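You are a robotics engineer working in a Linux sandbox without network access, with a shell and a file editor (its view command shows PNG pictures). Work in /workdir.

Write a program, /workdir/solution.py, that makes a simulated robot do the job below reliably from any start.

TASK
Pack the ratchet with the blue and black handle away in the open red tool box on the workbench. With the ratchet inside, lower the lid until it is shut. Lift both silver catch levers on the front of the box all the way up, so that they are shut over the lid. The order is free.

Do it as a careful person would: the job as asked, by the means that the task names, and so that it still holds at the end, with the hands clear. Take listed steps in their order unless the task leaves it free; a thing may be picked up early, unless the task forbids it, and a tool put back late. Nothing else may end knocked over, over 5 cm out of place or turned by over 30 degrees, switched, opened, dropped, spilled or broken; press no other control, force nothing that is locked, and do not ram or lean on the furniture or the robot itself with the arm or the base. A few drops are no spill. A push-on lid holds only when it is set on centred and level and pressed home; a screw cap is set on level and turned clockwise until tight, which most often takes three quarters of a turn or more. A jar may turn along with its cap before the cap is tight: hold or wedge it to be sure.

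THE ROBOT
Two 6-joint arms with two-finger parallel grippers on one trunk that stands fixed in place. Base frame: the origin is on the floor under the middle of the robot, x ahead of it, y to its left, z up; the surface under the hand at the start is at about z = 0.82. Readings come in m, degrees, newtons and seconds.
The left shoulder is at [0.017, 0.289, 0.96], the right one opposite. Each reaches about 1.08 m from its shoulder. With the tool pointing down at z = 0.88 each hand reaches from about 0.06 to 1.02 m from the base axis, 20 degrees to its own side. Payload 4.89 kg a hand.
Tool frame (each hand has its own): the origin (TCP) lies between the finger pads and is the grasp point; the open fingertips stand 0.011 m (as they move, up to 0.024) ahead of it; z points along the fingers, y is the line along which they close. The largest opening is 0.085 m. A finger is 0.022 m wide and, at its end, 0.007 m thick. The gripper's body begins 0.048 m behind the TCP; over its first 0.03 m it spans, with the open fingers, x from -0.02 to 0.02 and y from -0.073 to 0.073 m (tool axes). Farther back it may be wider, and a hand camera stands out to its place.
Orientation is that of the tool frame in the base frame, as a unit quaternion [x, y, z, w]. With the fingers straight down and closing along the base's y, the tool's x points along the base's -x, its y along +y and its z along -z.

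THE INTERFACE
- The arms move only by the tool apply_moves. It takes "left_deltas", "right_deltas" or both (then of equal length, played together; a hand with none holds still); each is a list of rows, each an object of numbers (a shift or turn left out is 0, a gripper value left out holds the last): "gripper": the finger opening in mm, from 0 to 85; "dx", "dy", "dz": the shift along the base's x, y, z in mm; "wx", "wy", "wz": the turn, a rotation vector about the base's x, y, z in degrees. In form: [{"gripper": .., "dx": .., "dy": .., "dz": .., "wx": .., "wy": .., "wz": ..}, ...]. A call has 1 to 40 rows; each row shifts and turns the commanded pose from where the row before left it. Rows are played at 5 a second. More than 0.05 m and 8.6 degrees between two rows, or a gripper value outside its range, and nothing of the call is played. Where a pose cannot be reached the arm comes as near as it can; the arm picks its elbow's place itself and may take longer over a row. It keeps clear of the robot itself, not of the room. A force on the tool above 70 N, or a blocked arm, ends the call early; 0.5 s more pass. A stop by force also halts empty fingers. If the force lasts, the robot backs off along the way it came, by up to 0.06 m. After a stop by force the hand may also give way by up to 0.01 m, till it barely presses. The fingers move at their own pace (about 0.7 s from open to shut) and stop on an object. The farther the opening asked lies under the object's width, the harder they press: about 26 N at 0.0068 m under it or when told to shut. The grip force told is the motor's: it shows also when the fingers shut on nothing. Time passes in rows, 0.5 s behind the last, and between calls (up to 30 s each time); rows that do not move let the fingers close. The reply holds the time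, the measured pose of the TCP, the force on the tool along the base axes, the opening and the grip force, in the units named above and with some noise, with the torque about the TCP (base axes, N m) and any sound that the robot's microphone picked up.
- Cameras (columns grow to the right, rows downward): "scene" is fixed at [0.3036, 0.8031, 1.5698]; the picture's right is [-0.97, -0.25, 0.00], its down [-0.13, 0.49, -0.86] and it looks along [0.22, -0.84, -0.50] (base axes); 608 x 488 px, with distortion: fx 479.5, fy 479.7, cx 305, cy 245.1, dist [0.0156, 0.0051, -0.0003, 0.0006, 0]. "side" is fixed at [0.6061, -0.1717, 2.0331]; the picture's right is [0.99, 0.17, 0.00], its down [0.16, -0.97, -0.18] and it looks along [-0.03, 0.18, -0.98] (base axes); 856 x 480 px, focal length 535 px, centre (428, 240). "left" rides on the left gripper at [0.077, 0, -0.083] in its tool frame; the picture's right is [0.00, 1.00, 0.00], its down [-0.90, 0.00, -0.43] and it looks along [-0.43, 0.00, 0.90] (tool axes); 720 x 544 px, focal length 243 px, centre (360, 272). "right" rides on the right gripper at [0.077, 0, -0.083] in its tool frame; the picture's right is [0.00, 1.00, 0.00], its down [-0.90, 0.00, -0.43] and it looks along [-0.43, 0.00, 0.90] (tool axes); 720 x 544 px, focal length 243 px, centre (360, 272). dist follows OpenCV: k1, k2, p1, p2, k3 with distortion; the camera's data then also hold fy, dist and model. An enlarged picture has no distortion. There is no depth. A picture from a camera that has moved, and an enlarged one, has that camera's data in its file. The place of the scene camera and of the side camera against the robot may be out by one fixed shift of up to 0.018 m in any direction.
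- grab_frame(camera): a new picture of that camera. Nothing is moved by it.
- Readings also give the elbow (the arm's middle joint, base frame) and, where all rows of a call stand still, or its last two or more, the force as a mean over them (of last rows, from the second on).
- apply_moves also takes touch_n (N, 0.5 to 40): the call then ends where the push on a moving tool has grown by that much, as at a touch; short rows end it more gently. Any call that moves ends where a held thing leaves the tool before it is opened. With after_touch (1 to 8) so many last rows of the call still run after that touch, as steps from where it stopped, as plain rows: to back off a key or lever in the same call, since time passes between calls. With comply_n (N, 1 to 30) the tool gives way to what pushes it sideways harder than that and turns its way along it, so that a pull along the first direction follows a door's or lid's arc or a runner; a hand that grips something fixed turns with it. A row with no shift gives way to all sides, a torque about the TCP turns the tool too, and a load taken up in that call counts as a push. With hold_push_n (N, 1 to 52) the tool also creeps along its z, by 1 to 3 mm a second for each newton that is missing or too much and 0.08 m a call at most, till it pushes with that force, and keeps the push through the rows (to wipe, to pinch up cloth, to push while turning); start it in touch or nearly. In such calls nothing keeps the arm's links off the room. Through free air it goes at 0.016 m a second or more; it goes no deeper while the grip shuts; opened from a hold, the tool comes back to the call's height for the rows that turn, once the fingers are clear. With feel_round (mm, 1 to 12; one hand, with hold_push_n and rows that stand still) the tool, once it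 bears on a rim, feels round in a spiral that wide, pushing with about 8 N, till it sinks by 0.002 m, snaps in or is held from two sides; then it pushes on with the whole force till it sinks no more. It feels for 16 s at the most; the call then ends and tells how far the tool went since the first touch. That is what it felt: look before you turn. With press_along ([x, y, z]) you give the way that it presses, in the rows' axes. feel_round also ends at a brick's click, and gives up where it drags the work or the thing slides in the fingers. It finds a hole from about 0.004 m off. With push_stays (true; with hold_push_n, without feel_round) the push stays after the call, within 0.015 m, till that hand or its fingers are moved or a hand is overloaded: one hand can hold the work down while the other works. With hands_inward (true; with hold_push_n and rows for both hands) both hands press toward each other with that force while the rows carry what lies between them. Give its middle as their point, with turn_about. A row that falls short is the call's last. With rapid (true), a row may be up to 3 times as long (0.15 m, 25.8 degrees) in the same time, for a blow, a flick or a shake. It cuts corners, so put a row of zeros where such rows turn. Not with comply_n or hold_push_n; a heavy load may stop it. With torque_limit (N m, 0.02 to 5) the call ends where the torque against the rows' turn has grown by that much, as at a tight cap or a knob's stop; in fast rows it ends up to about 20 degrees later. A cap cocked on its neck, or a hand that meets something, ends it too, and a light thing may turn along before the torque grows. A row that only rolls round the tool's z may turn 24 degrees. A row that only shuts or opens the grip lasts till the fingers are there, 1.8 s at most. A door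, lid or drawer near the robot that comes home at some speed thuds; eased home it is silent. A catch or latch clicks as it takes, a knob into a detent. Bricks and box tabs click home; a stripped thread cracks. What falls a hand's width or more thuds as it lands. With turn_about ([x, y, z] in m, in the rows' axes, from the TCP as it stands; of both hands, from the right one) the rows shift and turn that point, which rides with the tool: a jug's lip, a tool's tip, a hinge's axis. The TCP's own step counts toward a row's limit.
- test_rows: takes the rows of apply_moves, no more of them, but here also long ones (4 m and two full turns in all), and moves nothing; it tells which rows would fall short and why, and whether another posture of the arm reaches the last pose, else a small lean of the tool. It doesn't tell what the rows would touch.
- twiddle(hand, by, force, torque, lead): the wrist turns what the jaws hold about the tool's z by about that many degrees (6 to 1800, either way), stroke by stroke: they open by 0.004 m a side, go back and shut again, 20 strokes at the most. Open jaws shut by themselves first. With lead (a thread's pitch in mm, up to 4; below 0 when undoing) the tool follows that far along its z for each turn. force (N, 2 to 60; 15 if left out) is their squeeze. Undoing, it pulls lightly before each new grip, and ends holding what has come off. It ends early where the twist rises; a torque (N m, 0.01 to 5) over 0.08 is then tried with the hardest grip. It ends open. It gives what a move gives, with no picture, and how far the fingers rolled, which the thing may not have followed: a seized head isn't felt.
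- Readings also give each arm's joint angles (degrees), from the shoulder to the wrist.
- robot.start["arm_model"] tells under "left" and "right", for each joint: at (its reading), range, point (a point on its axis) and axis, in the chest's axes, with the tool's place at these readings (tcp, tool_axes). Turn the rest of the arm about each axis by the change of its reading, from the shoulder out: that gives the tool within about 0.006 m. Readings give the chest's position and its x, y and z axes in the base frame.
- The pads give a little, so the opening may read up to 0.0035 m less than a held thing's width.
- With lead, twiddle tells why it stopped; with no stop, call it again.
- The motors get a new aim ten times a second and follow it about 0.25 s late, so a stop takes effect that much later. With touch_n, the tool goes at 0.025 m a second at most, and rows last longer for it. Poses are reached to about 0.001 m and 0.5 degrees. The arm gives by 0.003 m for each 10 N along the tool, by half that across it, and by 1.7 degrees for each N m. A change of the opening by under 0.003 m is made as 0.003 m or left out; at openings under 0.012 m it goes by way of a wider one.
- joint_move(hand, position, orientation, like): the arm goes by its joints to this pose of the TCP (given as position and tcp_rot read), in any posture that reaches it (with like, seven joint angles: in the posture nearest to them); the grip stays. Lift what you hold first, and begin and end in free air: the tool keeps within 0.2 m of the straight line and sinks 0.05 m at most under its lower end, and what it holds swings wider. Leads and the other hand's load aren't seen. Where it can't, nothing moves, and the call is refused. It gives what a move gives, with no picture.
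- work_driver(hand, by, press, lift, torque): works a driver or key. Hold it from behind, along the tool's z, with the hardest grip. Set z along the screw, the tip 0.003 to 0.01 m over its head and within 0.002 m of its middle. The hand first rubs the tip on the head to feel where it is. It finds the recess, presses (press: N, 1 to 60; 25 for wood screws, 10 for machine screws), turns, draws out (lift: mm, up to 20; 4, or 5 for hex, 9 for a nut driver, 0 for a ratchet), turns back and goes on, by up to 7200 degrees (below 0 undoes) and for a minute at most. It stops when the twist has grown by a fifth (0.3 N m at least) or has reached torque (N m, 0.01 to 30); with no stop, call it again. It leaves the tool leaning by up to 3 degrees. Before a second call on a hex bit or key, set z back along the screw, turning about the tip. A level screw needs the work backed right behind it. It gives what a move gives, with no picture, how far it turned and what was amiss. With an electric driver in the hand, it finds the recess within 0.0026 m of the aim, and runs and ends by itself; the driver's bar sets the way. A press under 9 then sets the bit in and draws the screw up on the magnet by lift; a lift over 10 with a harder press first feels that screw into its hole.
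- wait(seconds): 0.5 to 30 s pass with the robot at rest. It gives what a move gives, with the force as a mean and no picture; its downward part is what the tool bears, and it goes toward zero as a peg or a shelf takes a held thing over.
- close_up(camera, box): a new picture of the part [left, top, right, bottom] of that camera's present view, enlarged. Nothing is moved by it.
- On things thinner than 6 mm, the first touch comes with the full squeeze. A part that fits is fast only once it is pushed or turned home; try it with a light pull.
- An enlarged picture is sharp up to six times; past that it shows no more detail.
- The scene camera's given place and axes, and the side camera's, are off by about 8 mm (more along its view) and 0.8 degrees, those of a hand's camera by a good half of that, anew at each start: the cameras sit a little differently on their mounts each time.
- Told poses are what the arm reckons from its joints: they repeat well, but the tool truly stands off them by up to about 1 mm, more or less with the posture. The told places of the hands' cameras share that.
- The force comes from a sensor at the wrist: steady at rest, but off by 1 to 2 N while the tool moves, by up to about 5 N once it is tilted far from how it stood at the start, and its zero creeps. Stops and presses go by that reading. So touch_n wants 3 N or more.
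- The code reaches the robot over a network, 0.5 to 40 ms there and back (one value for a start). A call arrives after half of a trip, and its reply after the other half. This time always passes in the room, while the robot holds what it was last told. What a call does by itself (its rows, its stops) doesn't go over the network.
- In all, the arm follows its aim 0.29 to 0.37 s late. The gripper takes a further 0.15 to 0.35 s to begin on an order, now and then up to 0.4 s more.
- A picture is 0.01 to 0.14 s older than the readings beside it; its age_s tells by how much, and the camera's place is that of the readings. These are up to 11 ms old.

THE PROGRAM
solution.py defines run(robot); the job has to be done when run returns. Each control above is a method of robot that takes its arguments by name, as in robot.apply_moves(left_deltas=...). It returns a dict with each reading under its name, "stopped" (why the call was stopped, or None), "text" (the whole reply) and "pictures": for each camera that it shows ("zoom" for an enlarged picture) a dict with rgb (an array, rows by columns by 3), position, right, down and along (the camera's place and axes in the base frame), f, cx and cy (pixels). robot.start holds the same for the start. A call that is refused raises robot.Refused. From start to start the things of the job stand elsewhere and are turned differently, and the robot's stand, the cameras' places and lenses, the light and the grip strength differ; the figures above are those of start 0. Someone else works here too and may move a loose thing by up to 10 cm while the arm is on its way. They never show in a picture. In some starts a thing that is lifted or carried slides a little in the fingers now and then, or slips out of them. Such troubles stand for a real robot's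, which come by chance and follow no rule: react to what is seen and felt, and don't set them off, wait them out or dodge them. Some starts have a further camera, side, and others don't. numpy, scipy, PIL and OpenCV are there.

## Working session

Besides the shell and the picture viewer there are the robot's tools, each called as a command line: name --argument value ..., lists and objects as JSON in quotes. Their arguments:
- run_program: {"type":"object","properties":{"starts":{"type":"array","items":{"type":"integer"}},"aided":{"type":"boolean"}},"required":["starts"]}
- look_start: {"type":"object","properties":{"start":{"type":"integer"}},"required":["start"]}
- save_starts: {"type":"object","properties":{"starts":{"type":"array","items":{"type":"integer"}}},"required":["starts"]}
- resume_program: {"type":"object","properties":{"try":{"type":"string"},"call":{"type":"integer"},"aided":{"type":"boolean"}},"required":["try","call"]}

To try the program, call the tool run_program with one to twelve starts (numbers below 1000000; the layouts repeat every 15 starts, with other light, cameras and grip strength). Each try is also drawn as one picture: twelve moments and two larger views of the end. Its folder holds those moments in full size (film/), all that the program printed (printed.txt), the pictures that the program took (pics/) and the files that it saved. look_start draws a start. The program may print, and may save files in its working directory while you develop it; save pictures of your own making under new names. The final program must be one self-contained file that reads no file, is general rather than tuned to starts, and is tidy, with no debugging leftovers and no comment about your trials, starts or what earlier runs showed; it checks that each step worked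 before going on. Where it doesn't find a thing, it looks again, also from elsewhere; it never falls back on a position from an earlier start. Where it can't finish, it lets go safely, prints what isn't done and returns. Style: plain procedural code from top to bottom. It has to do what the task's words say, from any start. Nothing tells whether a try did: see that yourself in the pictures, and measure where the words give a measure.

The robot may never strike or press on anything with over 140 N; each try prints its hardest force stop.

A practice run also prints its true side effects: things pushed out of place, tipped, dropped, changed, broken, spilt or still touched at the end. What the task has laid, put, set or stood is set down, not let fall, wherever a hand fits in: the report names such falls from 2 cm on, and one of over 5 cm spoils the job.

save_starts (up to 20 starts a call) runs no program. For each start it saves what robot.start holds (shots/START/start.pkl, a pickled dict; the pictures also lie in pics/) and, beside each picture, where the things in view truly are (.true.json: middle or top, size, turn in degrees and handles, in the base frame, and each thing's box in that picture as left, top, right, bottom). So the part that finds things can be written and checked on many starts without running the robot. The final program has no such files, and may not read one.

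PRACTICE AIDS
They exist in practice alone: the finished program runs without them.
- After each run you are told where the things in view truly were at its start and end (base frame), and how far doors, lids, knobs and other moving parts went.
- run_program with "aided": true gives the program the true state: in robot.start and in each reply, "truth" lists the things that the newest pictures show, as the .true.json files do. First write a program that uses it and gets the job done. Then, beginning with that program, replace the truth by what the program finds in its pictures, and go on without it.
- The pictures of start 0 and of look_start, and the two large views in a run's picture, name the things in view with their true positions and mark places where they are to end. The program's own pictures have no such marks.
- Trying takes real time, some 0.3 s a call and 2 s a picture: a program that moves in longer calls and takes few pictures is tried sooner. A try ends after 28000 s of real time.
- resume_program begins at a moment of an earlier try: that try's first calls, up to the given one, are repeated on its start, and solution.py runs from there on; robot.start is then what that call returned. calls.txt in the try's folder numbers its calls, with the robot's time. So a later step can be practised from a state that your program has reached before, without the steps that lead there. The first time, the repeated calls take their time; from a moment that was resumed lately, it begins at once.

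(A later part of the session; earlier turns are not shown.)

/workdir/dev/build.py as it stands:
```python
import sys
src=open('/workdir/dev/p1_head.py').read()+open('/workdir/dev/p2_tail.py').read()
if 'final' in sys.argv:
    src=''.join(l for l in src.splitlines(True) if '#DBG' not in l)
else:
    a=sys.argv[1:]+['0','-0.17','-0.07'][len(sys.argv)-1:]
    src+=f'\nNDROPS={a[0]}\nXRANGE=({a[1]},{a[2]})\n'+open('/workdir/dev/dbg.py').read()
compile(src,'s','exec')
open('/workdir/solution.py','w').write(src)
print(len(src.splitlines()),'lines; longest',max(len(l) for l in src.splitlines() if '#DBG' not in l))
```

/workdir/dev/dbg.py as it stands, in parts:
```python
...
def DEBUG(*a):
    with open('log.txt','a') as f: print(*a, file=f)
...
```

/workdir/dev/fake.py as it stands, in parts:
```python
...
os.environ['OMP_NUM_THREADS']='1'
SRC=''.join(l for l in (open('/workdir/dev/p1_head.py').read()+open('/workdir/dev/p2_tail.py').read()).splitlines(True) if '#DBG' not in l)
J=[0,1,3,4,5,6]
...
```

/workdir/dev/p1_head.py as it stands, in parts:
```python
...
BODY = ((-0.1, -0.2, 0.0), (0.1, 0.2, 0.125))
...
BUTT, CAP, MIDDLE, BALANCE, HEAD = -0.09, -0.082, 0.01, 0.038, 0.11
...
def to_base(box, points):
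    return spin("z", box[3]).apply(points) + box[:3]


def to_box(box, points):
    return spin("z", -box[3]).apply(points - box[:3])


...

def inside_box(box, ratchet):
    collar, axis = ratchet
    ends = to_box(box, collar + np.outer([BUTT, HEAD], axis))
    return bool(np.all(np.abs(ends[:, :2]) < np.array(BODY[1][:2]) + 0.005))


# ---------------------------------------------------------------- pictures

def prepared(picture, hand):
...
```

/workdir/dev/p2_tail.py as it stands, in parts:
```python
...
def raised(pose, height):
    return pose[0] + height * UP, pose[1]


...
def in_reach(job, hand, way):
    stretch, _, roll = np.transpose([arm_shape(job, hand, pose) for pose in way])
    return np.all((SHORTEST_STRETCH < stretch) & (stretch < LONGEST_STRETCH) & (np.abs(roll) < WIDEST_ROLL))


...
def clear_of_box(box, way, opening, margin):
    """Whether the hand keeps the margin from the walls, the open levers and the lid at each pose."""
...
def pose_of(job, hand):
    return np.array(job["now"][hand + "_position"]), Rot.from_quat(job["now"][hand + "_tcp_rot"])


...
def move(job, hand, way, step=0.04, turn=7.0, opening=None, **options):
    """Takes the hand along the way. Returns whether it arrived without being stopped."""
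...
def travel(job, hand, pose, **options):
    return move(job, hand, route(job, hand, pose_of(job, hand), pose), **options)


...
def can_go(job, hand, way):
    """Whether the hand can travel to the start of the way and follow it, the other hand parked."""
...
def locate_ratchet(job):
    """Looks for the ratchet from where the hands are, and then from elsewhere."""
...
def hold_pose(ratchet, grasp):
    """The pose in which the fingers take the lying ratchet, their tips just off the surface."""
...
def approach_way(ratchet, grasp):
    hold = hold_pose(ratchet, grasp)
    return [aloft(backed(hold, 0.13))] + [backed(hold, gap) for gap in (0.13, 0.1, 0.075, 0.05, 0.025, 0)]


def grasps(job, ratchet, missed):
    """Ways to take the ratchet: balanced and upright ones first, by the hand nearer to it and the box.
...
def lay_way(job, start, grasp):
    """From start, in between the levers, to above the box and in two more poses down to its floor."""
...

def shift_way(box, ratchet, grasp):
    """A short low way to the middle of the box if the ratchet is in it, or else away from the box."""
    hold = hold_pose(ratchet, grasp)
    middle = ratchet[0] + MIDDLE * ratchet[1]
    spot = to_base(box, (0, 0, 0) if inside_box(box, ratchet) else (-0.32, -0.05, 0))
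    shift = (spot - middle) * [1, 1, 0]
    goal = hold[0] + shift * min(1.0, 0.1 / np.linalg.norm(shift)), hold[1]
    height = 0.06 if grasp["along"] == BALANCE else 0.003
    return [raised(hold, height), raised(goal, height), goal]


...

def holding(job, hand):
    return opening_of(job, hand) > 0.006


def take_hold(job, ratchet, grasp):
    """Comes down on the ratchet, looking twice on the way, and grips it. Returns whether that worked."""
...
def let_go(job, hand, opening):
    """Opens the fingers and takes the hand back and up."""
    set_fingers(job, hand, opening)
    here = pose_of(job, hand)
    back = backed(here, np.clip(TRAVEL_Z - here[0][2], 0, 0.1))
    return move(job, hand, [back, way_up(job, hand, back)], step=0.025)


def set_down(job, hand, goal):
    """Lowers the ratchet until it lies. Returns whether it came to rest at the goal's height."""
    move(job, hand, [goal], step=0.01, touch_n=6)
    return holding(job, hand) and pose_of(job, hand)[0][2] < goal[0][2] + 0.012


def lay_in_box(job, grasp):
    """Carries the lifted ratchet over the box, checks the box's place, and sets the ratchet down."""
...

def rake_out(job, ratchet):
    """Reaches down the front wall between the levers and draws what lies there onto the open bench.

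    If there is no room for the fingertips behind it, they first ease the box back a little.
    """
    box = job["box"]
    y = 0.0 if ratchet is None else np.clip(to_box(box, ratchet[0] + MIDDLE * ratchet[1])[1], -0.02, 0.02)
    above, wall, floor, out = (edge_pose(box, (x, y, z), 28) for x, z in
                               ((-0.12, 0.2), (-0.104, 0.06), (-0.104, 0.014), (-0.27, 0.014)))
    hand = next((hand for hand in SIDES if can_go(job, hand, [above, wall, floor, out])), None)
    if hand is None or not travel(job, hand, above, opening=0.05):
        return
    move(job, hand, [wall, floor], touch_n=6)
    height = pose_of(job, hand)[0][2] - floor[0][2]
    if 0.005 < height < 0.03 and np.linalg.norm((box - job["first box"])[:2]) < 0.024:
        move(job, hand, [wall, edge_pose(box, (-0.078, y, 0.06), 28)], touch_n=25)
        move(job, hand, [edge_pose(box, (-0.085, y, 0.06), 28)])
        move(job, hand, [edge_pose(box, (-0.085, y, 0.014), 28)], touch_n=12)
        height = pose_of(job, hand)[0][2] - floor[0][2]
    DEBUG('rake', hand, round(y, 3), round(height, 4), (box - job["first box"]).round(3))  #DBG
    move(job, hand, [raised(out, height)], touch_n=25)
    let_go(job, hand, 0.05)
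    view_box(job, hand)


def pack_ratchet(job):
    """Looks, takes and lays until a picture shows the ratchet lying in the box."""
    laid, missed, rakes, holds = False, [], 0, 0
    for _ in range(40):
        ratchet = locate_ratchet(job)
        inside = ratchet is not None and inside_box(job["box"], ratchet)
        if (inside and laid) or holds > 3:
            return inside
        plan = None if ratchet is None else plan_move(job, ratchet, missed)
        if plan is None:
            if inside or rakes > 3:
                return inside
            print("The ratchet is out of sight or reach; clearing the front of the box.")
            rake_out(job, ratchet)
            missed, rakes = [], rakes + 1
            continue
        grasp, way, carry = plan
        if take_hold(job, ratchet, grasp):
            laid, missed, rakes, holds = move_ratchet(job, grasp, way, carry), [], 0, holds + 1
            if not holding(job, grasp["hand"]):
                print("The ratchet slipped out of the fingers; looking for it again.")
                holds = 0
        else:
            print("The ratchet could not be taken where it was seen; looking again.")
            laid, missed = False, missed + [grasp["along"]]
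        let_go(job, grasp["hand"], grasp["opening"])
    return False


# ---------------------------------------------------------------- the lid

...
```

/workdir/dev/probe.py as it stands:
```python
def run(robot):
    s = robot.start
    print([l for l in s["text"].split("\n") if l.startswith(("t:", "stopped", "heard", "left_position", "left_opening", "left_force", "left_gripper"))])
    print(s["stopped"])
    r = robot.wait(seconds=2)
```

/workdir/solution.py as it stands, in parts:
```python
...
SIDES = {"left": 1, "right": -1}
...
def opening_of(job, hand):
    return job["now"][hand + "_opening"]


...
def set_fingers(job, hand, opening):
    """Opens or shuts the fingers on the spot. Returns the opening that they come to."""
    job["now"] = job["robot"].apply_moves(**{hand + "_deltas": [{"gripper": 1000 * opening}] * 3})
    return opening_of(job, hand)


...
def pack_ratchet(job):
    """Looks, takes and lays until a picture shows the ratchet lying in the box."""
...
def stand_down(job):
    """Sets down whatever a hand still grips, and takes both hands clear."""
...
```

resume_program --try "027_start6014" --call 48 --aided true

```text
start 6014: the program ran to its end; ended at 83 s after 1 calls; force stops 0; side effects: ratchet is still touched; ratchet was dropped, not set down; ratchet was let fall 16 cm into its place; picture: runs/029_start6014/film.png
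truly, at the start (base frame, m): ratchet middle [0.456, 0.007, 0.836], turned -65.0 degrees; tool box top [0.68, 0.13, 0.822], turned 90.0 degrees; tool box lid middle [0.851, 0.13, 1.037], turned to 105.0 degrees (shut 0.0, open 105.0); left tool box catch middle [0.553, 0.25, 0.902], turned to 100.0 degrees (shut 0.0, open 100.0); right tool box catch middle [0.553, 0.01, 0.902], turned to 100.0 degrees (shut 0.0, open 100.0)
truly, at the end (base frame, m): ratchet middle [0.681, 0.135, 0.896], turned -91.0 degrees; tool box top [0.68, 0.13, 0.822], turned 90.0 degrees; tool box lid middle [0.851, 0.13, 1.037], turned to 105.0 degrees (shut 0.0, open 105.0); left tool box catch middle [0.553, 0.25, 0.902], turned to 100.0 degrees (shut 0.0, open 100.0); right tool box catch middle [0.553, 0.01, 0.902], turned to 100.0 degrees (shut 0.0, open 100.0); red tool box middle [0.68, 0.13, 0.885], turned 90.0 degrees; white cable's plug middle [0.822, 0.252, 0.824], turned -175.0 degrees; yellow flange bolt middle [0.6, -0.13, 0.84], turned -90.0 degrees; yellow flange bolt middle [0.612, -0.165, 0.84], turned -53.0 degrees; yellow flange bolt middle [0.6, -0.2, 0.84], turned -16.0 degrees; white cable's coupler middle [0.847, 0.372, 0.824], turned -74.0 degrees; white cable middle [0.89, 0.36, 0.823]; yellow flange bolt middle [0.612, -0.235, 0.84], turned 21.0 degrees; nut middle [0.715, -0.255, 0.838], turned -80.0 degrees; washer middle [0.763, -0.252, 0.835], turned -90.0 degrees; steel parts dish middle [0.735, -0.28, 0.841], turned -85.0 degrees
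truly, parts that move: tool box lid turns from 0 (shut) to 105 (open) degrees: 105 at the start, 105 to 105 on the way, 105 at the end; left tool box catch turns from 0 (shut) to 100 (open) degrees: 100 at the start, 100 to 100 on the way, 100 at the end; right tool box catch turns from 0 (shut) to 100 (open) degrees: 100 at the start, 100 to 100 on the way, 100 at the end
['t: 80.2', 'left_position: [0.6801, 0.103, 0.9034]', 'left_force: [0.1, 0.6, -2.4]', 'left_opening: 0.0156', 'left_gripper_force: 44.0']
None
```

```bash
cd /workdir && cp solution.py dev/probe.py && cp dev/final_v3.py solution.py
```

```text
(no output)
```

```bash
cd /workdir/runs && for d in 027 028 029; do echo $d; sed -n 30,50p ${d}_start6014/calls.txt | awk '{printf "%s:%s ",$1,$2}'; echo; done; cat 029_start6014/calls.txt | tail -3; cp ../dev/probe.py ../solution.py
```

```text
027
30:51.7 31:51.7 32:54.2 33:57.3 34:57.4 35:62.1 36:63.9 37:65.8 38:66.6 39:66.7 40:66.9 41:68.0 42:68.0 43:71.6 44:71.6 45:75.0 46:77.0 47:77.0 48:79.2 49:81.0 50:82.9 
028
30:51.7 31:51.7 32:54.2 33:57.3 34:57.4 35:62.1 36:64.6 
029
30:51.7 31:51.7 32:54.2 33:57.3 34:57.4 35:63.2 36:65.1 37:66.9 38:67.8 39:67.8 40:68.1 41:69.2 42:69.2 43:72.8 44:72.8 45:75.6 46:78.1 47:78.1 48:80.2 49:82.8 
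47 78.1 s grab_frame
48 80.2 s apply_moves
49 82.8 s wait
```

resume_program --try "027_start6014" --call 63 --aided false

```text
start 6014: the program ran to its end; ended at 106 s after 1 calls; force stops 0; side effects: ratchet was dropped, not set down; ratchet was let fall 16 cm into its place; picture: runs/030_start6014/film.png
truly, at the start (base frame, m): ratchet middle [0.456, 0.007, 0.836], turned -65.0 degrees; tool box top [0.68, 0.13, 0.822], turned 90.0 degrees; tool box lid middle [0.851, 0.13, 1.037], turned to 105.0 degrees (shut 0.0, open 105.0); left tool box catch middle [0.553, 0.25, 0.902], turned to 100.0 degrees (shut 0.0, open 100.0); right tool box catch middle [0.553, 0.01, 0.902], turned to 100.0 degrees (shut 0.0, open 100.0)
truly, at the end (base frame, m): ratchet middle [0.68, 0.125, 0.839], turned -95.0 degrees; tool box top [0.68, 0.13, 0.822], turned 90.0 degrees; tool box lid middle [0.851, 0.13, 1.037], turned to 105.0 degrees (shut 0.0, open 105.0); left tool box catch middle [0.553, 0.25, 0.902], turned to 100.0 degrees (shut 0.0, open 100.0); right tool box catch middle [0.553, 0.01, 0.902], turned to 100.0 degrees (shut 0.0, open 100.0); red tool box middle [0.68, 0.13, 0.885], turned 90.0 degrees; white cable's plug middle [0.822, 0.252, 0.824], turned -175.0 degrees; yellow flange bolt middle [0.6, -0.13, 0.84], turned -90.0 degrees; yellow flange bolt middle [0.612, -0.165, 0.84], turned -53.0 degrees; yellow flange bolt middle [0.6, -0.2, 0.84], turned -16.0 degrees; white cable's coupler middle [0.847, 0.372, 0.824], turned -74.0 degrees; white cable middle [0.89, 0.36, 0.823]; yellow flange bolt middle [0.612, -0.235, 0.84], turned 21.0 degrees; nut middle [0.715, -0.255, 0.838], turned -80.0 degrees; washer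 middle [0.763, -0.252, 0.835], turned -90.0 degrees; nut middle [0.747, -0.28, 0.838], turned -20.0 degrees
truly, parts that move: tool box lid turns from 0 (shut) to 105 (open) degrees: 105 at the start, 105 to 105 on the way, 105 at the end; left tool box catch turns from 0 (shut) to 100 (open) degrees: 100 at the start, 100 to 100 on the way, 100 at the end; right tool box catch turns from 0 (shut) to 100 (open) degrees: 100 at the start, 100 to 100 on the way, 100 at the end
['t: 103.6', 'left_position: [0.6787, 0.1025, 1.0323]', 'left_force: [-0.8, 0.6, -0.4]', 'left_opening: 0.0452', 'left_gripper_force: 0.1']
None
```

```bash
cd /workdir && cp dev/final_v3.py solution.py; sed -n 30,63p runs/030_start6014/calls.txt | awk '{printf "%s:%s ",$1,$2}'
```

```text
30:51.7 31:51.7 32:54.2 33:57.3 34:57.4 35:62.1 36:63.9 37:65.8 38:66.6 39:66.7 40:66.9 41:68.0 42:68.0 43:71.6 44:71.6 45:75.0 46:77.0 47:77.0 48:79.6 49:81.6 50:83.5 51:83.5 52:83.8 53:84.8 54:84.9 55:88.4 56:88.4 57:91.6 58:93.6 59:93.7 60:96.0 61:99.0 62:101.3 63:103.6 
```

```bash
cd /workdir/runs && ls 028_start6014/film 029_start6014/film 030_start6014/film | tr '\n' ' '; ls 030_start6014/pics | tr '\n' ' ' | cut -c1-300; echo; grep -l "DROP at" */log.txt | wc -l; grep -h -A3 "DROP at" */log.txt | grep -E "DROP at .* -> \[ ?-?0\.0[0-8]" | head -20; grep -n "0\.06" ../dev/p2_tail.py
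```

```text
028_start6014/film: 00_0s.png 01_7s.png 02_13s.png 03_20s.png 04_27s.png 05_33s.png 06_38s.png 07_46s.png 08_52s.png 09_57s.png 10_65s.png 11_65s.png  029_start6014/film: 00_57s.png 01_57s.png 02_63s.png 03_63s.png 04_69s.png 05_69s.png 06_76s.png 07_76s.png 08_83s.png 09_83s.png 10_83s.png 11_83s.png  030_start6014/film: 00_78s.png 01_78s.png 02_83s.png 03_83s.png 04_92s.png 05_92s.png 06_99s.png 07_99s.png 08_106s.png 09_106s.png 10_106s.png 11_106s.png 
38
DROP at -0.094 -> [-0.019  0.002  0.018] yaw -96 tilt 0 [0.823, 0.855]
DROP at -0.065 -> [-0.069  0.004  0.02 ] yaw -91 tilt 0 [0.823, 0.855]
DROP at -0.070 -> [-0.054 -0.005  0.019] yaw 92 tilt 0 [0.823, 0.855]
DROP at -0.094 -> [ 0.012 -0.001  0.016] yaw -100 tilt 126 [0.811, 0.86]
DROP at -0.070 -> [-0.021 -0.007  0.018] yaw 94 tilt 127 [0.811, 0.86]
DROP at -0.097 -> [-0.017  0.005  0.022] yaw -88 tilt 0 [0.823, 0.855]
DROP at -0.098 -> [-0.024 -0.003  0.02 ] yaw 84 tilt 0 [0.823, 0.855]
DROP at -0.099 -> [0.011 0.032 0.015] yaw -63 tilt 126 [0.811, 0.86]
DROP at -0.068 -> [-0.041  0.012  0.02 ] yaw -107 tilt 0 [0.823, 0.855]
DROP at -0.065 -> [-0.061 -0.005  0.019] yaw 90 tilt 0 [0.823, 0.855]
DROP at -0.062 -> [-0.064 -0.005  0.018] yaw 90 tilt 0 [0.823, 0.855]
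218:             (((-0.16, -0.06, 0.36), 75), ((-0.14, 0.2, 0.36), -70), ((-0.24, 0.0, 0.36), 0))]
309:                        way + [raised(holds[-1], 0.06), raised(holds[-1], 0.001)]))
323:    height = 0.06 if grasp["along"] == BALANCE else 0.003
354:    for gap in (0.06, 0.0):
361:        move(job, hand, [backed(hold, 0.06), backed(hold, gap)], step=0.02, touch_n=6)
415:        travel(job, hand, raised(hold, 0.06), step=0.025)
428:                               ((-0.12, 0.2), (-0.104, 0.06), (-0.104, 0.014), (-0.27, 0.014)))
435:        move(job, hand, [wall, edge_pose(box, (-0.078, y, 0.06), 28)], touch_n=25)
436:        move(job, hand, [edge_pose(box, (-0.085, y, 0.06), 28)])ls: cannot access '030_start6014/pics': No such file or directory
```

```bash
cd /workdir && cat dev/final_v3.py > solution.py && cat >> solution.py <<'EOF'


def run(robot):
    start = robot.start
    shoulders = {"left": np.array([0.017, 0.289, 0.96]), "right": np.array([0.017, -0.289, 0.96])}
    box = np.array([0.68, 0.13, 0.82, 0, 105.0])
    job = {"robot": robot, "now": start, "hand": "left", "box": box, "first box": box, "shoulders": shoulders,
           "mounts": {hand: np.zeros(6) for hand in SIDES}}
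    print("holding", opening_of(job, "left"))
    set_fingers(job, "left", 0.045)
    global move_ratchet
    old = move_ratchet
    def move_ratchet(job, grasp, way, carry):
        r = old(job, grasp, way, carry); print("moved", grasp["along"], carry, r); return r
    print(pack_ratchet(job))
    stand_down(job)
EOF
cp solution.py dev/probe2.py
```

```text
(no output)
```

resume_program --try "027_start6014" --call 34 --aided false

```text
start 6014: the program ran to its end; ended at 101 s after 29 calls; force stops 0; side effects: ratchet was dropped, not set down; ratchet was let fall 18 cm into its place; picture: runs/031_start6014/film.png
truly, at the start (base frame, m): ratchet middle [0.456, 0.007, 0.836], turned -65.0 degrees; tool box top [0.68, 0.13, 0.822], turned 90.0 degrees; tool box lid middle [0.851, 0.13, 1.037], turned to 105.0 degrees (shut 0.0, open 105.0); left tool box catch middle [0.553, 0.25, 0.902], turned to 100.0 degrees (shut 0.0, open 100.0); right tool box catch middle [0.553, 0.01, 0.902], turned to 100.0 degrees (shut 0.0, open 100.0)
truly, at the end (base frame, m): ratchet middle [0.68, 0.132, 0.839], turned -89.0 degrees; tool box top [0.68, 0.13, 0.822], turned 90.0 degrees; tool box lid middle [0.851, 0.13, 1.037], turned to 105.0 degrees (shut 0.0, open 105.0); left tool box catch middle [0.553, 0.25, 0.902], turned to 100.0 degrees (shut 0.0, open 100.0); right tool box catch middle [0.553, 0.01, 0.902], turned to 100.0 degrees (shut 0.0, open 100.0); 13 mm spanner middle [0.37, -0.45, 0.824], turned 0.0 degrees
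truly, parts that move: tool box lid turns from 0 (shut) to 105 (open) degrees: 105 at the start, 105 to 105 on the way, 105 at the end; left tool box catch turns from 0 (shut) to 100 (open) degrees: 100 at the start, 100 to 100 on the way, 100 at the end; right tool box catch turns from 0 (shut) to 100 (open) degrees: 100 at the start, 100 to 100 on the way, 100 at the end
holding 0.0161
moved 0.038 False False
The ratchet slipped out of the fingers; looking for it again.
moved 0.038 False True
True
```

```bash
cd /workdir && cp dev/final_v3.py solution.py
```

```text
(no output)
```

```bash
cd /workdir && sed -n '/^def shift_way/,/^def holding/p;/^def move_ratchet/,/^def rake_out/p' dev/p2_tail.py | grep -n "DBG"; python3 - <<'EOF'
f='dev/p1_head.py'; s=open(f).read()
old=s[s.index('def inside_box'):s.index('# ---------------------------------------------------------------- pictures')]
new='''def inside_box(box, ratchet):
    """Whether the ratchet's middle lies between the walls and neither end sticks out over them."""
    points = to_box(box, ratchet[0] + np.outer([BUTT, MIDDLE, HEAD], ratchet[1]))
    limits = np.add(BODY[1][:2], [[0.012], [-0.002], [0.012]])
    return bool(np.all(np.abs(points[:, :2]) < limits))


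'''
open(f,'w').write(s.replace(old,new))

f='dev/p2_tail.py'; s=open(f).read()
def swap(a,b,new):
    global s
    s=s.replace(s[s.index(a):s.index(b)],new)
swap('def shift_way','def holding','''def drag_way(box, ratchet, grasp):
    """A short way along the bench, away from the box, for a ratchet that is not held at its balance."""
    hold = hold_pose(ratchet, grasp)
    shift = (to_base(box, (-0.32, -0.05, 0)) - ratchet[0] - MIDDLE * ratchet[1]) * [1, 1, 0]
    goal = hold[0] + shift * min(1.0, 0.1 / np.linalg.norm(shift)), hold[1]
    return [raised(hold, 0.003), raised(goal, 0.003), goal]


def plan_move(job, ratchet, missed):
    """A grasp that fits and the way along which it lifts or drags the ratchet; or None."""
    box = job["box"]
    for grasp in grasps(job, ratchet, missed):
        approach = approach_way(ratchet, grasp)
        if not (in_reach(job, grasp["hand"], approach)
                and clear_of_box(box, approach[::-1], grasp["opening"], 0.007)):
            continue
        carry = grasp["along"] == BALANCE
        way = (lift_way if carry else drag_way)(box, ratchet, grasp)
        onward = lay_way(job, way[-1], grasp) if carry else []
        if (onward is not None and clear_of_box(box, way, grasp["opening"], 0.007)
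                and can_go(job, grasp["hand"], approach + way + onward)):
            DEBUG('plan', grasp['hand'], grasp['along'], grasp['tilt'].as_euler('xyz', degrees=True).round(), carry)  #DBG
            return grasp, way
    return None


''')
swap('def move_ratchet','def rake_out','''def move_ratchet(job, grasp, way):
    """Lays the held ratchet in the box or drags it clear, as planned; or else puts it back."""
    hand = grasp["hand"]
    hold = pose_of(job, hand)
    if grasp["along"] == BALANCE:
        done = move(job, hand, way, step=0.025) and lay_in_box(job, grasp)
    else:
        done = move(job, hand, way[:-1], step=0.01) and set_down(job, hand, way[-1])
    if not done and holding(job, hand):
        print("The ratchet could not be moved as planned; putting it back.")
        travel(job, hand, raised(hold, 0.06), step=0.025)
        set_down(job, hand, hold)


''')
swap('def pack_ratchet','# ---------------------------------------------------------------- the lid','''def pack_ratchet(job):
    """Looks, takes and lays until a picture shows the ratchet lying in the box."""
    missed, rakes, holds = [], 0, 0
    for _ in range(40):
        ratchet = locate_ratchet(job)
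        if ratchet is not None and inside_box(job["box"], ratchet):
            return True
        plan = None if ratchet is None else plan_move(job, ratchet, missed)
        if holds > 3 or (plan is None and rakes > 3):
            return False
        if plan is None:
            print("The ratchet is out of sight or reach; clearing the front of the box.")
            rake_out(job, ratchet)
            missed, rakes = [], rakes + 1
            continue
        grasp, way = plan
        if take_hold(job, ratchet, grasp):
            move_ratchet(job, grasp, way)
            missed, rakes, holds = [], 0, holds + 1
            if not holding(job, grasp["hand"]):
                print("The ratchet slipped out of the fingers; looking for it again.")
                holds = 0
        else:
            print("The ratchet could not be taken where it was seen; looking again.")
            missed.append(grasp["along"])
        let_go(job, grasp["hand"], grasp["opening"])
    return False


''')
open(f,'w').write(s)
EOF
python3 dev/build.py final && python3 -m py_compile solution.py && cp solution.py dev/final_v4.py && grep -n "shift_way\|laid\b\|inside_box" solution.py; python3 -m pyflakes solution.py 2>&1 | head -5; sed -n 60,100p dev/fake.py | grep -n "find_ratchet\|inside\|plan" | cut -c1-160
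```

```text
25:            DEBUG('plan', grasp["hand"], grasp["along"], grasp["tilt"].as_euler('XYZ', degrees=True).round(), carry)  #DBG
894 lines; longest 108
94:def inside_box(box, ratchet):
286:    """Colours on a level grid laid from start along the axis: along x across x 3."""
753:        if ratchet is not None and inside_box(job["box"], ratchet):
python3.13: No module named pyflakes
23:    G.update(place_box=place_box,prepared=lambda p,h:0,snapshot=lambda j,h:0,remounted=lambda p,m:1,find_ratchet=lambda p:R.rat,
```

```bash
cd /workdir && python3 dev/build.py 2 -0.14 -0.06
```

```text
972 lines; longest 231
```

run_program --starts '[6014,6011,6012,6016,6013]' --aided true

```text
start 6014: the program ran to its end; ended at 214 s after 134 calls; force stops 0; side effects: none; picture: runs/032_start6014/film.png
truly, at the start (base frame, m): ratchet middle [0.456, 0.007, 0.836], turned -65.0 degrees; tool box top [0.68, 0.13, 0.822], turned 90.0 degrees; tool box lid middle [0.851, 0.13, 1.037], turned to 105.0 degrees (shut 0.0, open 105.0); left tool box catch middle [0.553, 0.25, 0.902], turned to 100.0 degrees (shut 0.0, open 100.0); right tool box catch middle [0.553, 0.01, 0.902], turned to 100.0 degrees (shut 0.0, open 100.0)
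truly, at the end (base frame, m): ratchet middle [0.699, 0.131, 0.839], turned -91.0 degrees; tool box top [0.698, 0.13, 0.822], turned 90.0 degrees; tool box lid middle [0.869, 0.129, 1.037], turned to 105.0 degrees (shut 0.0, open 105.0); left tool box catch middle [0.571, 0.25, 0.902], turned to 100.0 degrees (shut 0.0, open 100.0); right tool box catch middle [0.57, 0.01, 0.902], turned to 100.0 degrees (shut 0.0, open 100.0); red tool box middle [0.698, 0.13, 0.885], turned 90.0 degrees; yellow flange bolt middle [0.6, -0.13, 0.84], turned -90.0 degrees; yellow flange bolt middle [0.612, -0.165, 0.84], turned -53.0 degrees; white cable's coupler middle [0.847, 0.372, 0.824], turned -74.0 degrees; yellow flange bolt middle [0.6, -0.2, 0.84], turned -16.0 degrees; white cable middle [0.89, 0.36, 0.823]; yellow flange bolt middle [0.612, -0.235, 0.84], turned 21.0 degrees; nut middle [0.715, -0.255, 0.838], turned -80.0 degrees; washer middle [0.763, -0.252, 0.835], turned -90.0 degrees; nut middle [0.747, -0.28, 0.838], turned -20.0 degrees; steel parts dish middle [0.735, -0.28, 0.841], turned -85.0 degrees
truly, parts that move: tool box lid turns from 0 (shut) to 105 (open) degrees: 105 at the start, 105 to 105 on the way, 105 at the end; left tool box catch turns from 0 (shut) to 100 (open) degrees: 100 at the start, 100 to 100 on the way, 100 at the end; right tool box catch turns from 0 (shut) to 100 (open) degrees: 100 at the start, 100 to 100 on the way, 100 at the end
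The ratchet slipped out of the fingers; looking for it again.
The ratchet slipped out of the fingers; looking for it again.
The ratchet slipped out of the fingers; looking for it again.
The ratchet is out of sight or reach; clearing the front of the box.
The ratchet slipped out of the fingers; looking for it again.
The ratchet slipped out of the fingers; looking for it again.
The ratchet slipped out of the fingers; looking for it again.
packed

start 6011: the program ran to its end; ended at 108 s after 66 calls; force stops 0; side effects: ratchet was dropped, not set down; ratchet was let fall 18 cm into its place; picture: runs/032_start6011/film.png
truly, at the start (base frame, m): ratchet middle [0.444, -0.241, 0.836], turned -83.0 degrees; tool box top [0.68, 0.08, 0.822], turned 90.0 degrees; tool box lid middle [0.851, 0.08, 1.037], turned to 105.0 degrees (shut 0.0, open 105.0); left tool box catch middle [0.553, 0.2, 0.902], turned to 100.0 degrees (shut 0.0, open 100.0); right tool box catch middle [0.553, -0.04, 0.902], turned to 100.0 degrees (shut 0.0, open 100.0)
truly, at the end (base frame, m): ratchet middle [0.625, 0.084, 0.839], turned -90.0 degrees; tool box top [0.68, 0.08, 0.822], turned 90.0 degrees; tool box lid middle [0.851, 0.08, 1.037], turned to 105.0 degrees (shut 0.0, open 105.0); left tool box catch middle [0.553, 0.2, 0.902], turned to 100.0 degrees (shut 0.0, open 100.0); right tool box catch middle [0.553, -0.04, 0.902], turned to 100.0 degrees (shut 0.0, open 100.0); red tool box middle [0.68, 0.08, 0.885], turned 90.0 degrees; yellow flange bolt middle [0.6, -0.18, 0.84], turned -90.0 degrees; yellow flange bolt middle [0.612, -0.215, 0.84], turned -53.0 degrees; yellow flange bolt middle [0.6, -0.25, 0.84], turned -16.0 degrees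; white cable middle [0.89, 0.31, 0.823]; yellow flange bolt middle [0.612, -0.285, 0.84], turned 21.0 degrees; nut middle [0.715, -0.305, 0.838], turned -80.0 degrees; washer middle [0.763, -0.302, 0.835], turned -90.0 degrees; 13 mm spanner middle [0.37, -0.5, 0.824], turned 0.0 degrees; nut middle [0.747, -0.33, 0.838], turned -20.0 degrees; steel parts dish middle [0.735, -0.33, 0.841], turned -85.0 degrees
truly, parts that move: tool box lid turns from 0 (shut) to 105 (open) degrees: 105 at the start, 105 to 105 on the way, 105 at the end; left tool box catch turns from 0 (shut) to 100 (open) degrees: 100 at the start, 100 to 100 on the way, 100 at the end; right tool box catch turns from 0 (shut) to 100 (open) degrees: 100 at the start, 100 to 100 on the way, 100 at the end
The ratchet could not be taken where it was seen; looking again.
The ratchet slipped out of the fingers; looking for it again.
The ratchet slipped out of the fingers; looking for it again.
The ratchet slipped out of the fingers; looking for it again.
packed

start 6012: the program ran to its end; ended at 47 s after 28 calls; force stops 0; side effects: ratchet was dropped, not set down; ratchet was let fall 18 cm into its place; picture: runs/032_start6012/film.png
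truly, at the start (base frame, m): ratchet middle [0.35, -0.123, 0.836], turned -85.0 degrees; tool box top [0.629, 0.102, 0.822], turned 95.0 degrees; tool box lid middle [0.799, 0.118, 1.037], turned to 105.0 degrees (shut 0.0, open 105.0); left tool box catch middle [0.491, 0.209, 0.902], turned to 100.0 degrees (shut 0.0, open 100.0); right tool box catch middle [0.513, -0.03, 0.902], turned to 100.0 degrees (shut 0.0, open 100.0)
truly, at the end (base frame, m): ratchet middle [0.572, 0.101, 0.839], turned -85.0 degrees; tool box top [0.629, 0.102, 0.822], turned 95.0 degrees; tool box lid middle [0.799, 0.118, 1.037], turned to 105.0 degrees (shut 0.0, open 105.0); left tool box catch middle [0.491, 0.209, 0.902], turned to 100.0 degrees (shut 0.0, open 100.0); right tool box catch middle [0.513, -0.03, 0.902], turned to 100.0 degrees (shut 0.0, open 100.0); red tool box middle [0.629, 0.102, 0.885], turned 95.0 degrees; yellow flange bolt middle [0.6, -0.13, 0.84], turned -90.0 degrees; yellow flange bolt middle [0.612, -0.165, 0.84], turned -53.0 degrees; yellow flange bolt middle [0.6, -0.2, 0.84], turned -16.0 degrees; yellow flange bolt middle [0.612, -0.235, 0.84], turned 21.0 degrees; nut middle [0.715, -0.255, 0.838], turned -80.0 degrees; washer middle [0.763, -0.252, 0.835], turned -90.0 degrees; steel parts dish middle [0.735, -0.28, 0.841], turned -85.0 degrees; nut middle [0.747, -0.28, 0.838], turned -20.0 degrees; nut middle [0.71, -0.3, 0.838], turned -50.0 degrees; white cable middle [0.89, 0.36, 0.823]
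truly, parts that move: tool box lid turns from 0 (shut) to 105 (open) degrees: 105 at the start, 105 to 105 on the way, 105 at the end; left tool box catch turns from 0 (shut) to 100 (open) degrees: 100 at the start, 100 to 100 on the way, 100 at the end; right tool box catch turns from 0 (shut) to 100 (open) degrees: 100 at the start, 100 to 100 on the way, 100 at the end
The ratchet slipped out of the fingers; looking for it again.
packed

start 6016: the program ran to its end; ended at 45 s after 27 calls; force stops 0; side effects: ratchet was dropped, not set down; ratchet was let fall 18 cm into its place; picture: runs/032_start6016/film.png
truly, at the start (base frame, m): ratchet middle [0.355, 0.046, 0.836], turned -165.0 degrees; tool box top [0.73, 0.18, 0.822], turned 90.0 degrees; tool box lid middle [0.901, 0.18, 1.037], turned to 105.0 degrees (shut 0.0, open 105.0); left tool box catch middle [0.603, 0.3, 0.902], turned to 100.0 degrees (shut 0.0, open 100.0); right tool box catch middle [0.603, 0.06, 0.902], turned to 100.0 degrees (shut 0.0, open 100.0)
truly, at the end (base frame, m): ratchet middle [0.718, 0.18, 0.839], turned -92.0 degrees; tool box top [0.73, 0.18, 0.822], turned 90.0 degrees; tool box lid middle [0.901, 0.18, 1.037], turned to 105.0 degrees (shut 0.0, open 105.0); left tool box catch middle [0.603, 0.3, 0.902], turned to 100.0 degrees (shut 0.0, open 100.0); right tool box catch middle [0.603, 0.06, 0.902], turned to 100.0 degrees (shut 0.0, open 100.0); red tool box middle [0.73, 0.18, 0.885], turned 90.0 degrees; yellow flange bolt middle [0.65, -0.08, 0.84], turned -90.0 degrees; yellow flange bolt middle [0.662, -0.115, 0.84], turned -53.0 degrees; yellow flange bolt middle [0.65, -0.15, 0.84], turned -16.0 degrees;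 white cable middle [0.94, 0.41, 0.823]; yellow flange bolt middle [0.662, -0.185, 0.84], turned 21.0 degrees; nut middle [0.765, -0.205, 0.838], turned -80.0 degrees; washer middle [0.813, -0.202, 0.835], turned -90.0 degrees; nut middle [0.797, -0.23, 0.838], turned -20.0 degrees; steel parts dish middle [0.785, -0.23, 0.841], turned -85.0 degrees; nut middle [0.76, -0.25, 0.838], turned -50.0 degrees
truly, parts that move: tool box lid turns from 0 (shut) to 105 (open) degrees: 105 at the start, 105 to 105 on the way, 105 at the end; left tool box catch turns from 0 (shut) to 100 (open) degrees: 100 at the start, 100 to 100 on the way, 100 at the end; right tool box catch turns from 0 (shut) to 100 (open) degrees: 100 at the start, 100 to 100 on the way, 100 at the end
The ratchet slipped out of the fingers; looking for it again.
packed

start 6013: the program ran to its end; ended at 125 s after 70 calls; force stops 0; side effects: ratchet was dropped, not set down; ratchet was let fall 16 cm into its place; picture: runs/032_start6013/film.png
truly, at the start (base frame, m): ratchet middle [0.405, -0.201, 0.836], turned -45.0 degrees; tool box top [0.73, 0.18, 0.822], turned 90.0 degrees; tool box lid middle [0.901, 0.18, 1.037], turned to 105.0 degrees (shut 0.0, open 105.0); left tool box catch middle [0.603, 0.3, 0.902], turned to 100.0 degrees (shut 0.0, open 100.0); right tool box catch middle [0.603, 0.06, 0.902], turned to 100.0 degrees (shut 0.0, open 100.0)
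truly, at the end (base frame, m): ratchet middle [0.775, 0.215, 0.839], turned -59.0 degrees; tool box top [0.75, 0.18, 0.822], turned 90.0 degrees; tool box lid middle [0.921, 0.179, 1.037], turned to 105.0 degrees (shut 0.0, open 105.0); left tool box catch middle [0.623, 0.3, 0.902], turned to 100.0 degrees (shut 0.0, open 100.0); right tool box catch middle [0.621, 0.06, 0.902], turned to 100.0 degrees (shut 0.0, open 100.0); red tool box middle [0.749, 0.18, 0.885], turned 90.0 degrees; yellow flange bolt middle [0.65, -0.08, 0.84], turned -90.0 degrees; yellow flange bolt middle [0.662, -0.115, 0.84], turned -53.0 degrees; white cable's coupler middle [0.897, 0.422, 0.824], turned -74.0 degrees; yellow flange bolt middle [0.65, -0.15, 0.84], turned -16.0 degrees; white cable middle [0.94, 0.41, 0.823]; yellow flange bolt middle [0.662, -0.185, 0.84], turned 21.0 degrees; nut middle [0.765, -0.205, 0.838], turned -80.0 degrees; washer middle [0.813, -0.202, 0.835], turned -90.0 degrees; nut middle [0.797, -0.23, 0.838], turned -20.0 degrees; steel parts dish middle [0.785, -0.23, 0.841], turned -85.0 degrees
truly, parts that move: tool box lid turns from 0 (shut) to 105 (open) degrees: 105 at the start, 105 to 105 on the way, 105 at the end; left tool box catch turns from 0 (shut) to 100 (open) degrees: 100 at the start, 100 to 100 on the way, 100 at the end; right tool box catch turns from 0 (shut) to 100 (open) degrees: 100 at the start, 100 to 100 on the way, 100 at the end
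The ratchet could not be taken where it was seen; looking again.
The ratchet slipped out of the fingers; looking for it again.
The ratchet is out of sight or reach; clearing the front of the box.
The ratchet slipped out of the fingers; looking for it again.
packed
```

```bash
cd /workdir && python3 dev/build.py final && cmp solution.py dev/final_v4.py && for d in runs/032_*; do echo $d; grep -E "^DROP|^plan" $d/log.txt | cut -c1-90; done
```

```text
894 lines; longest 108
runs/032_start6011
plan right 0.038 [0. 0. 0.] True
plan right 0.038 [  0.   0. 180.] True
DROP at -0.075 -> [-0.272  0.035  0.016] yaw -102 tilt 0 [0.82, 0.852]
plan left 0.038 [0. 0. 0.] True
plan left 0.038 [0. 0. 0.] True
DROP at -0.067 -> [-0.056  0.006  0.019] yaw -90 tilt 0 [0.823, 0.855]
runs/032_start6012
plan right 0.038 [  0.   0. 180.] True
DROP at -0.067 -> [-0.057  0.005  0.018] yaw -90 tilt 0 [0.823, 0.855]
runs/032_start6013
plan right 0.038 [0. 0. 0.] True
plan right 0.038 [0. 0. 0.] True
DROP at -0.116 -> [-0.137  0.044  0.014] yaw -93 tilt 91 [0.817, 0.854]
plan left 0.038 [  0.   0. 180.] True
DROP at -0.093 -> [0.022 0.035 0.018] yaw -58 tilt 0 [0.823, 0.855]
runs/032_start6014
plan left -0.07 [0. 0. 0.] False
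plan left 0.038 [0. 0. 0.] True
plan left 0.038 [0. 0. 0.] True
DROP at -0.116 -> [-0.26   0.002  0.016] yaw -84 tilt 0 [0.82, 0.852]
plan left 0.038 [0. 0. 0.] True
DROP at -0.127 -> [-0.123  0.006  0.016] yaw -92 tilt 0 [0.82, 0.852]
plan left 0.038 [0. 0. 0.] True
plan left 0.038 [0. 0. 0.] True
plan left 0.038 [0. 0. 0.] True
plan left 0.038 [0. 0. 0.] True
runs/032_start6016
plan left 0.038 [  0.   0. 180.] True
DROP at -0.071 -> [-0.013  0.001  0.019] yaw -92 tilt 0 [0.823, 0.855]
```

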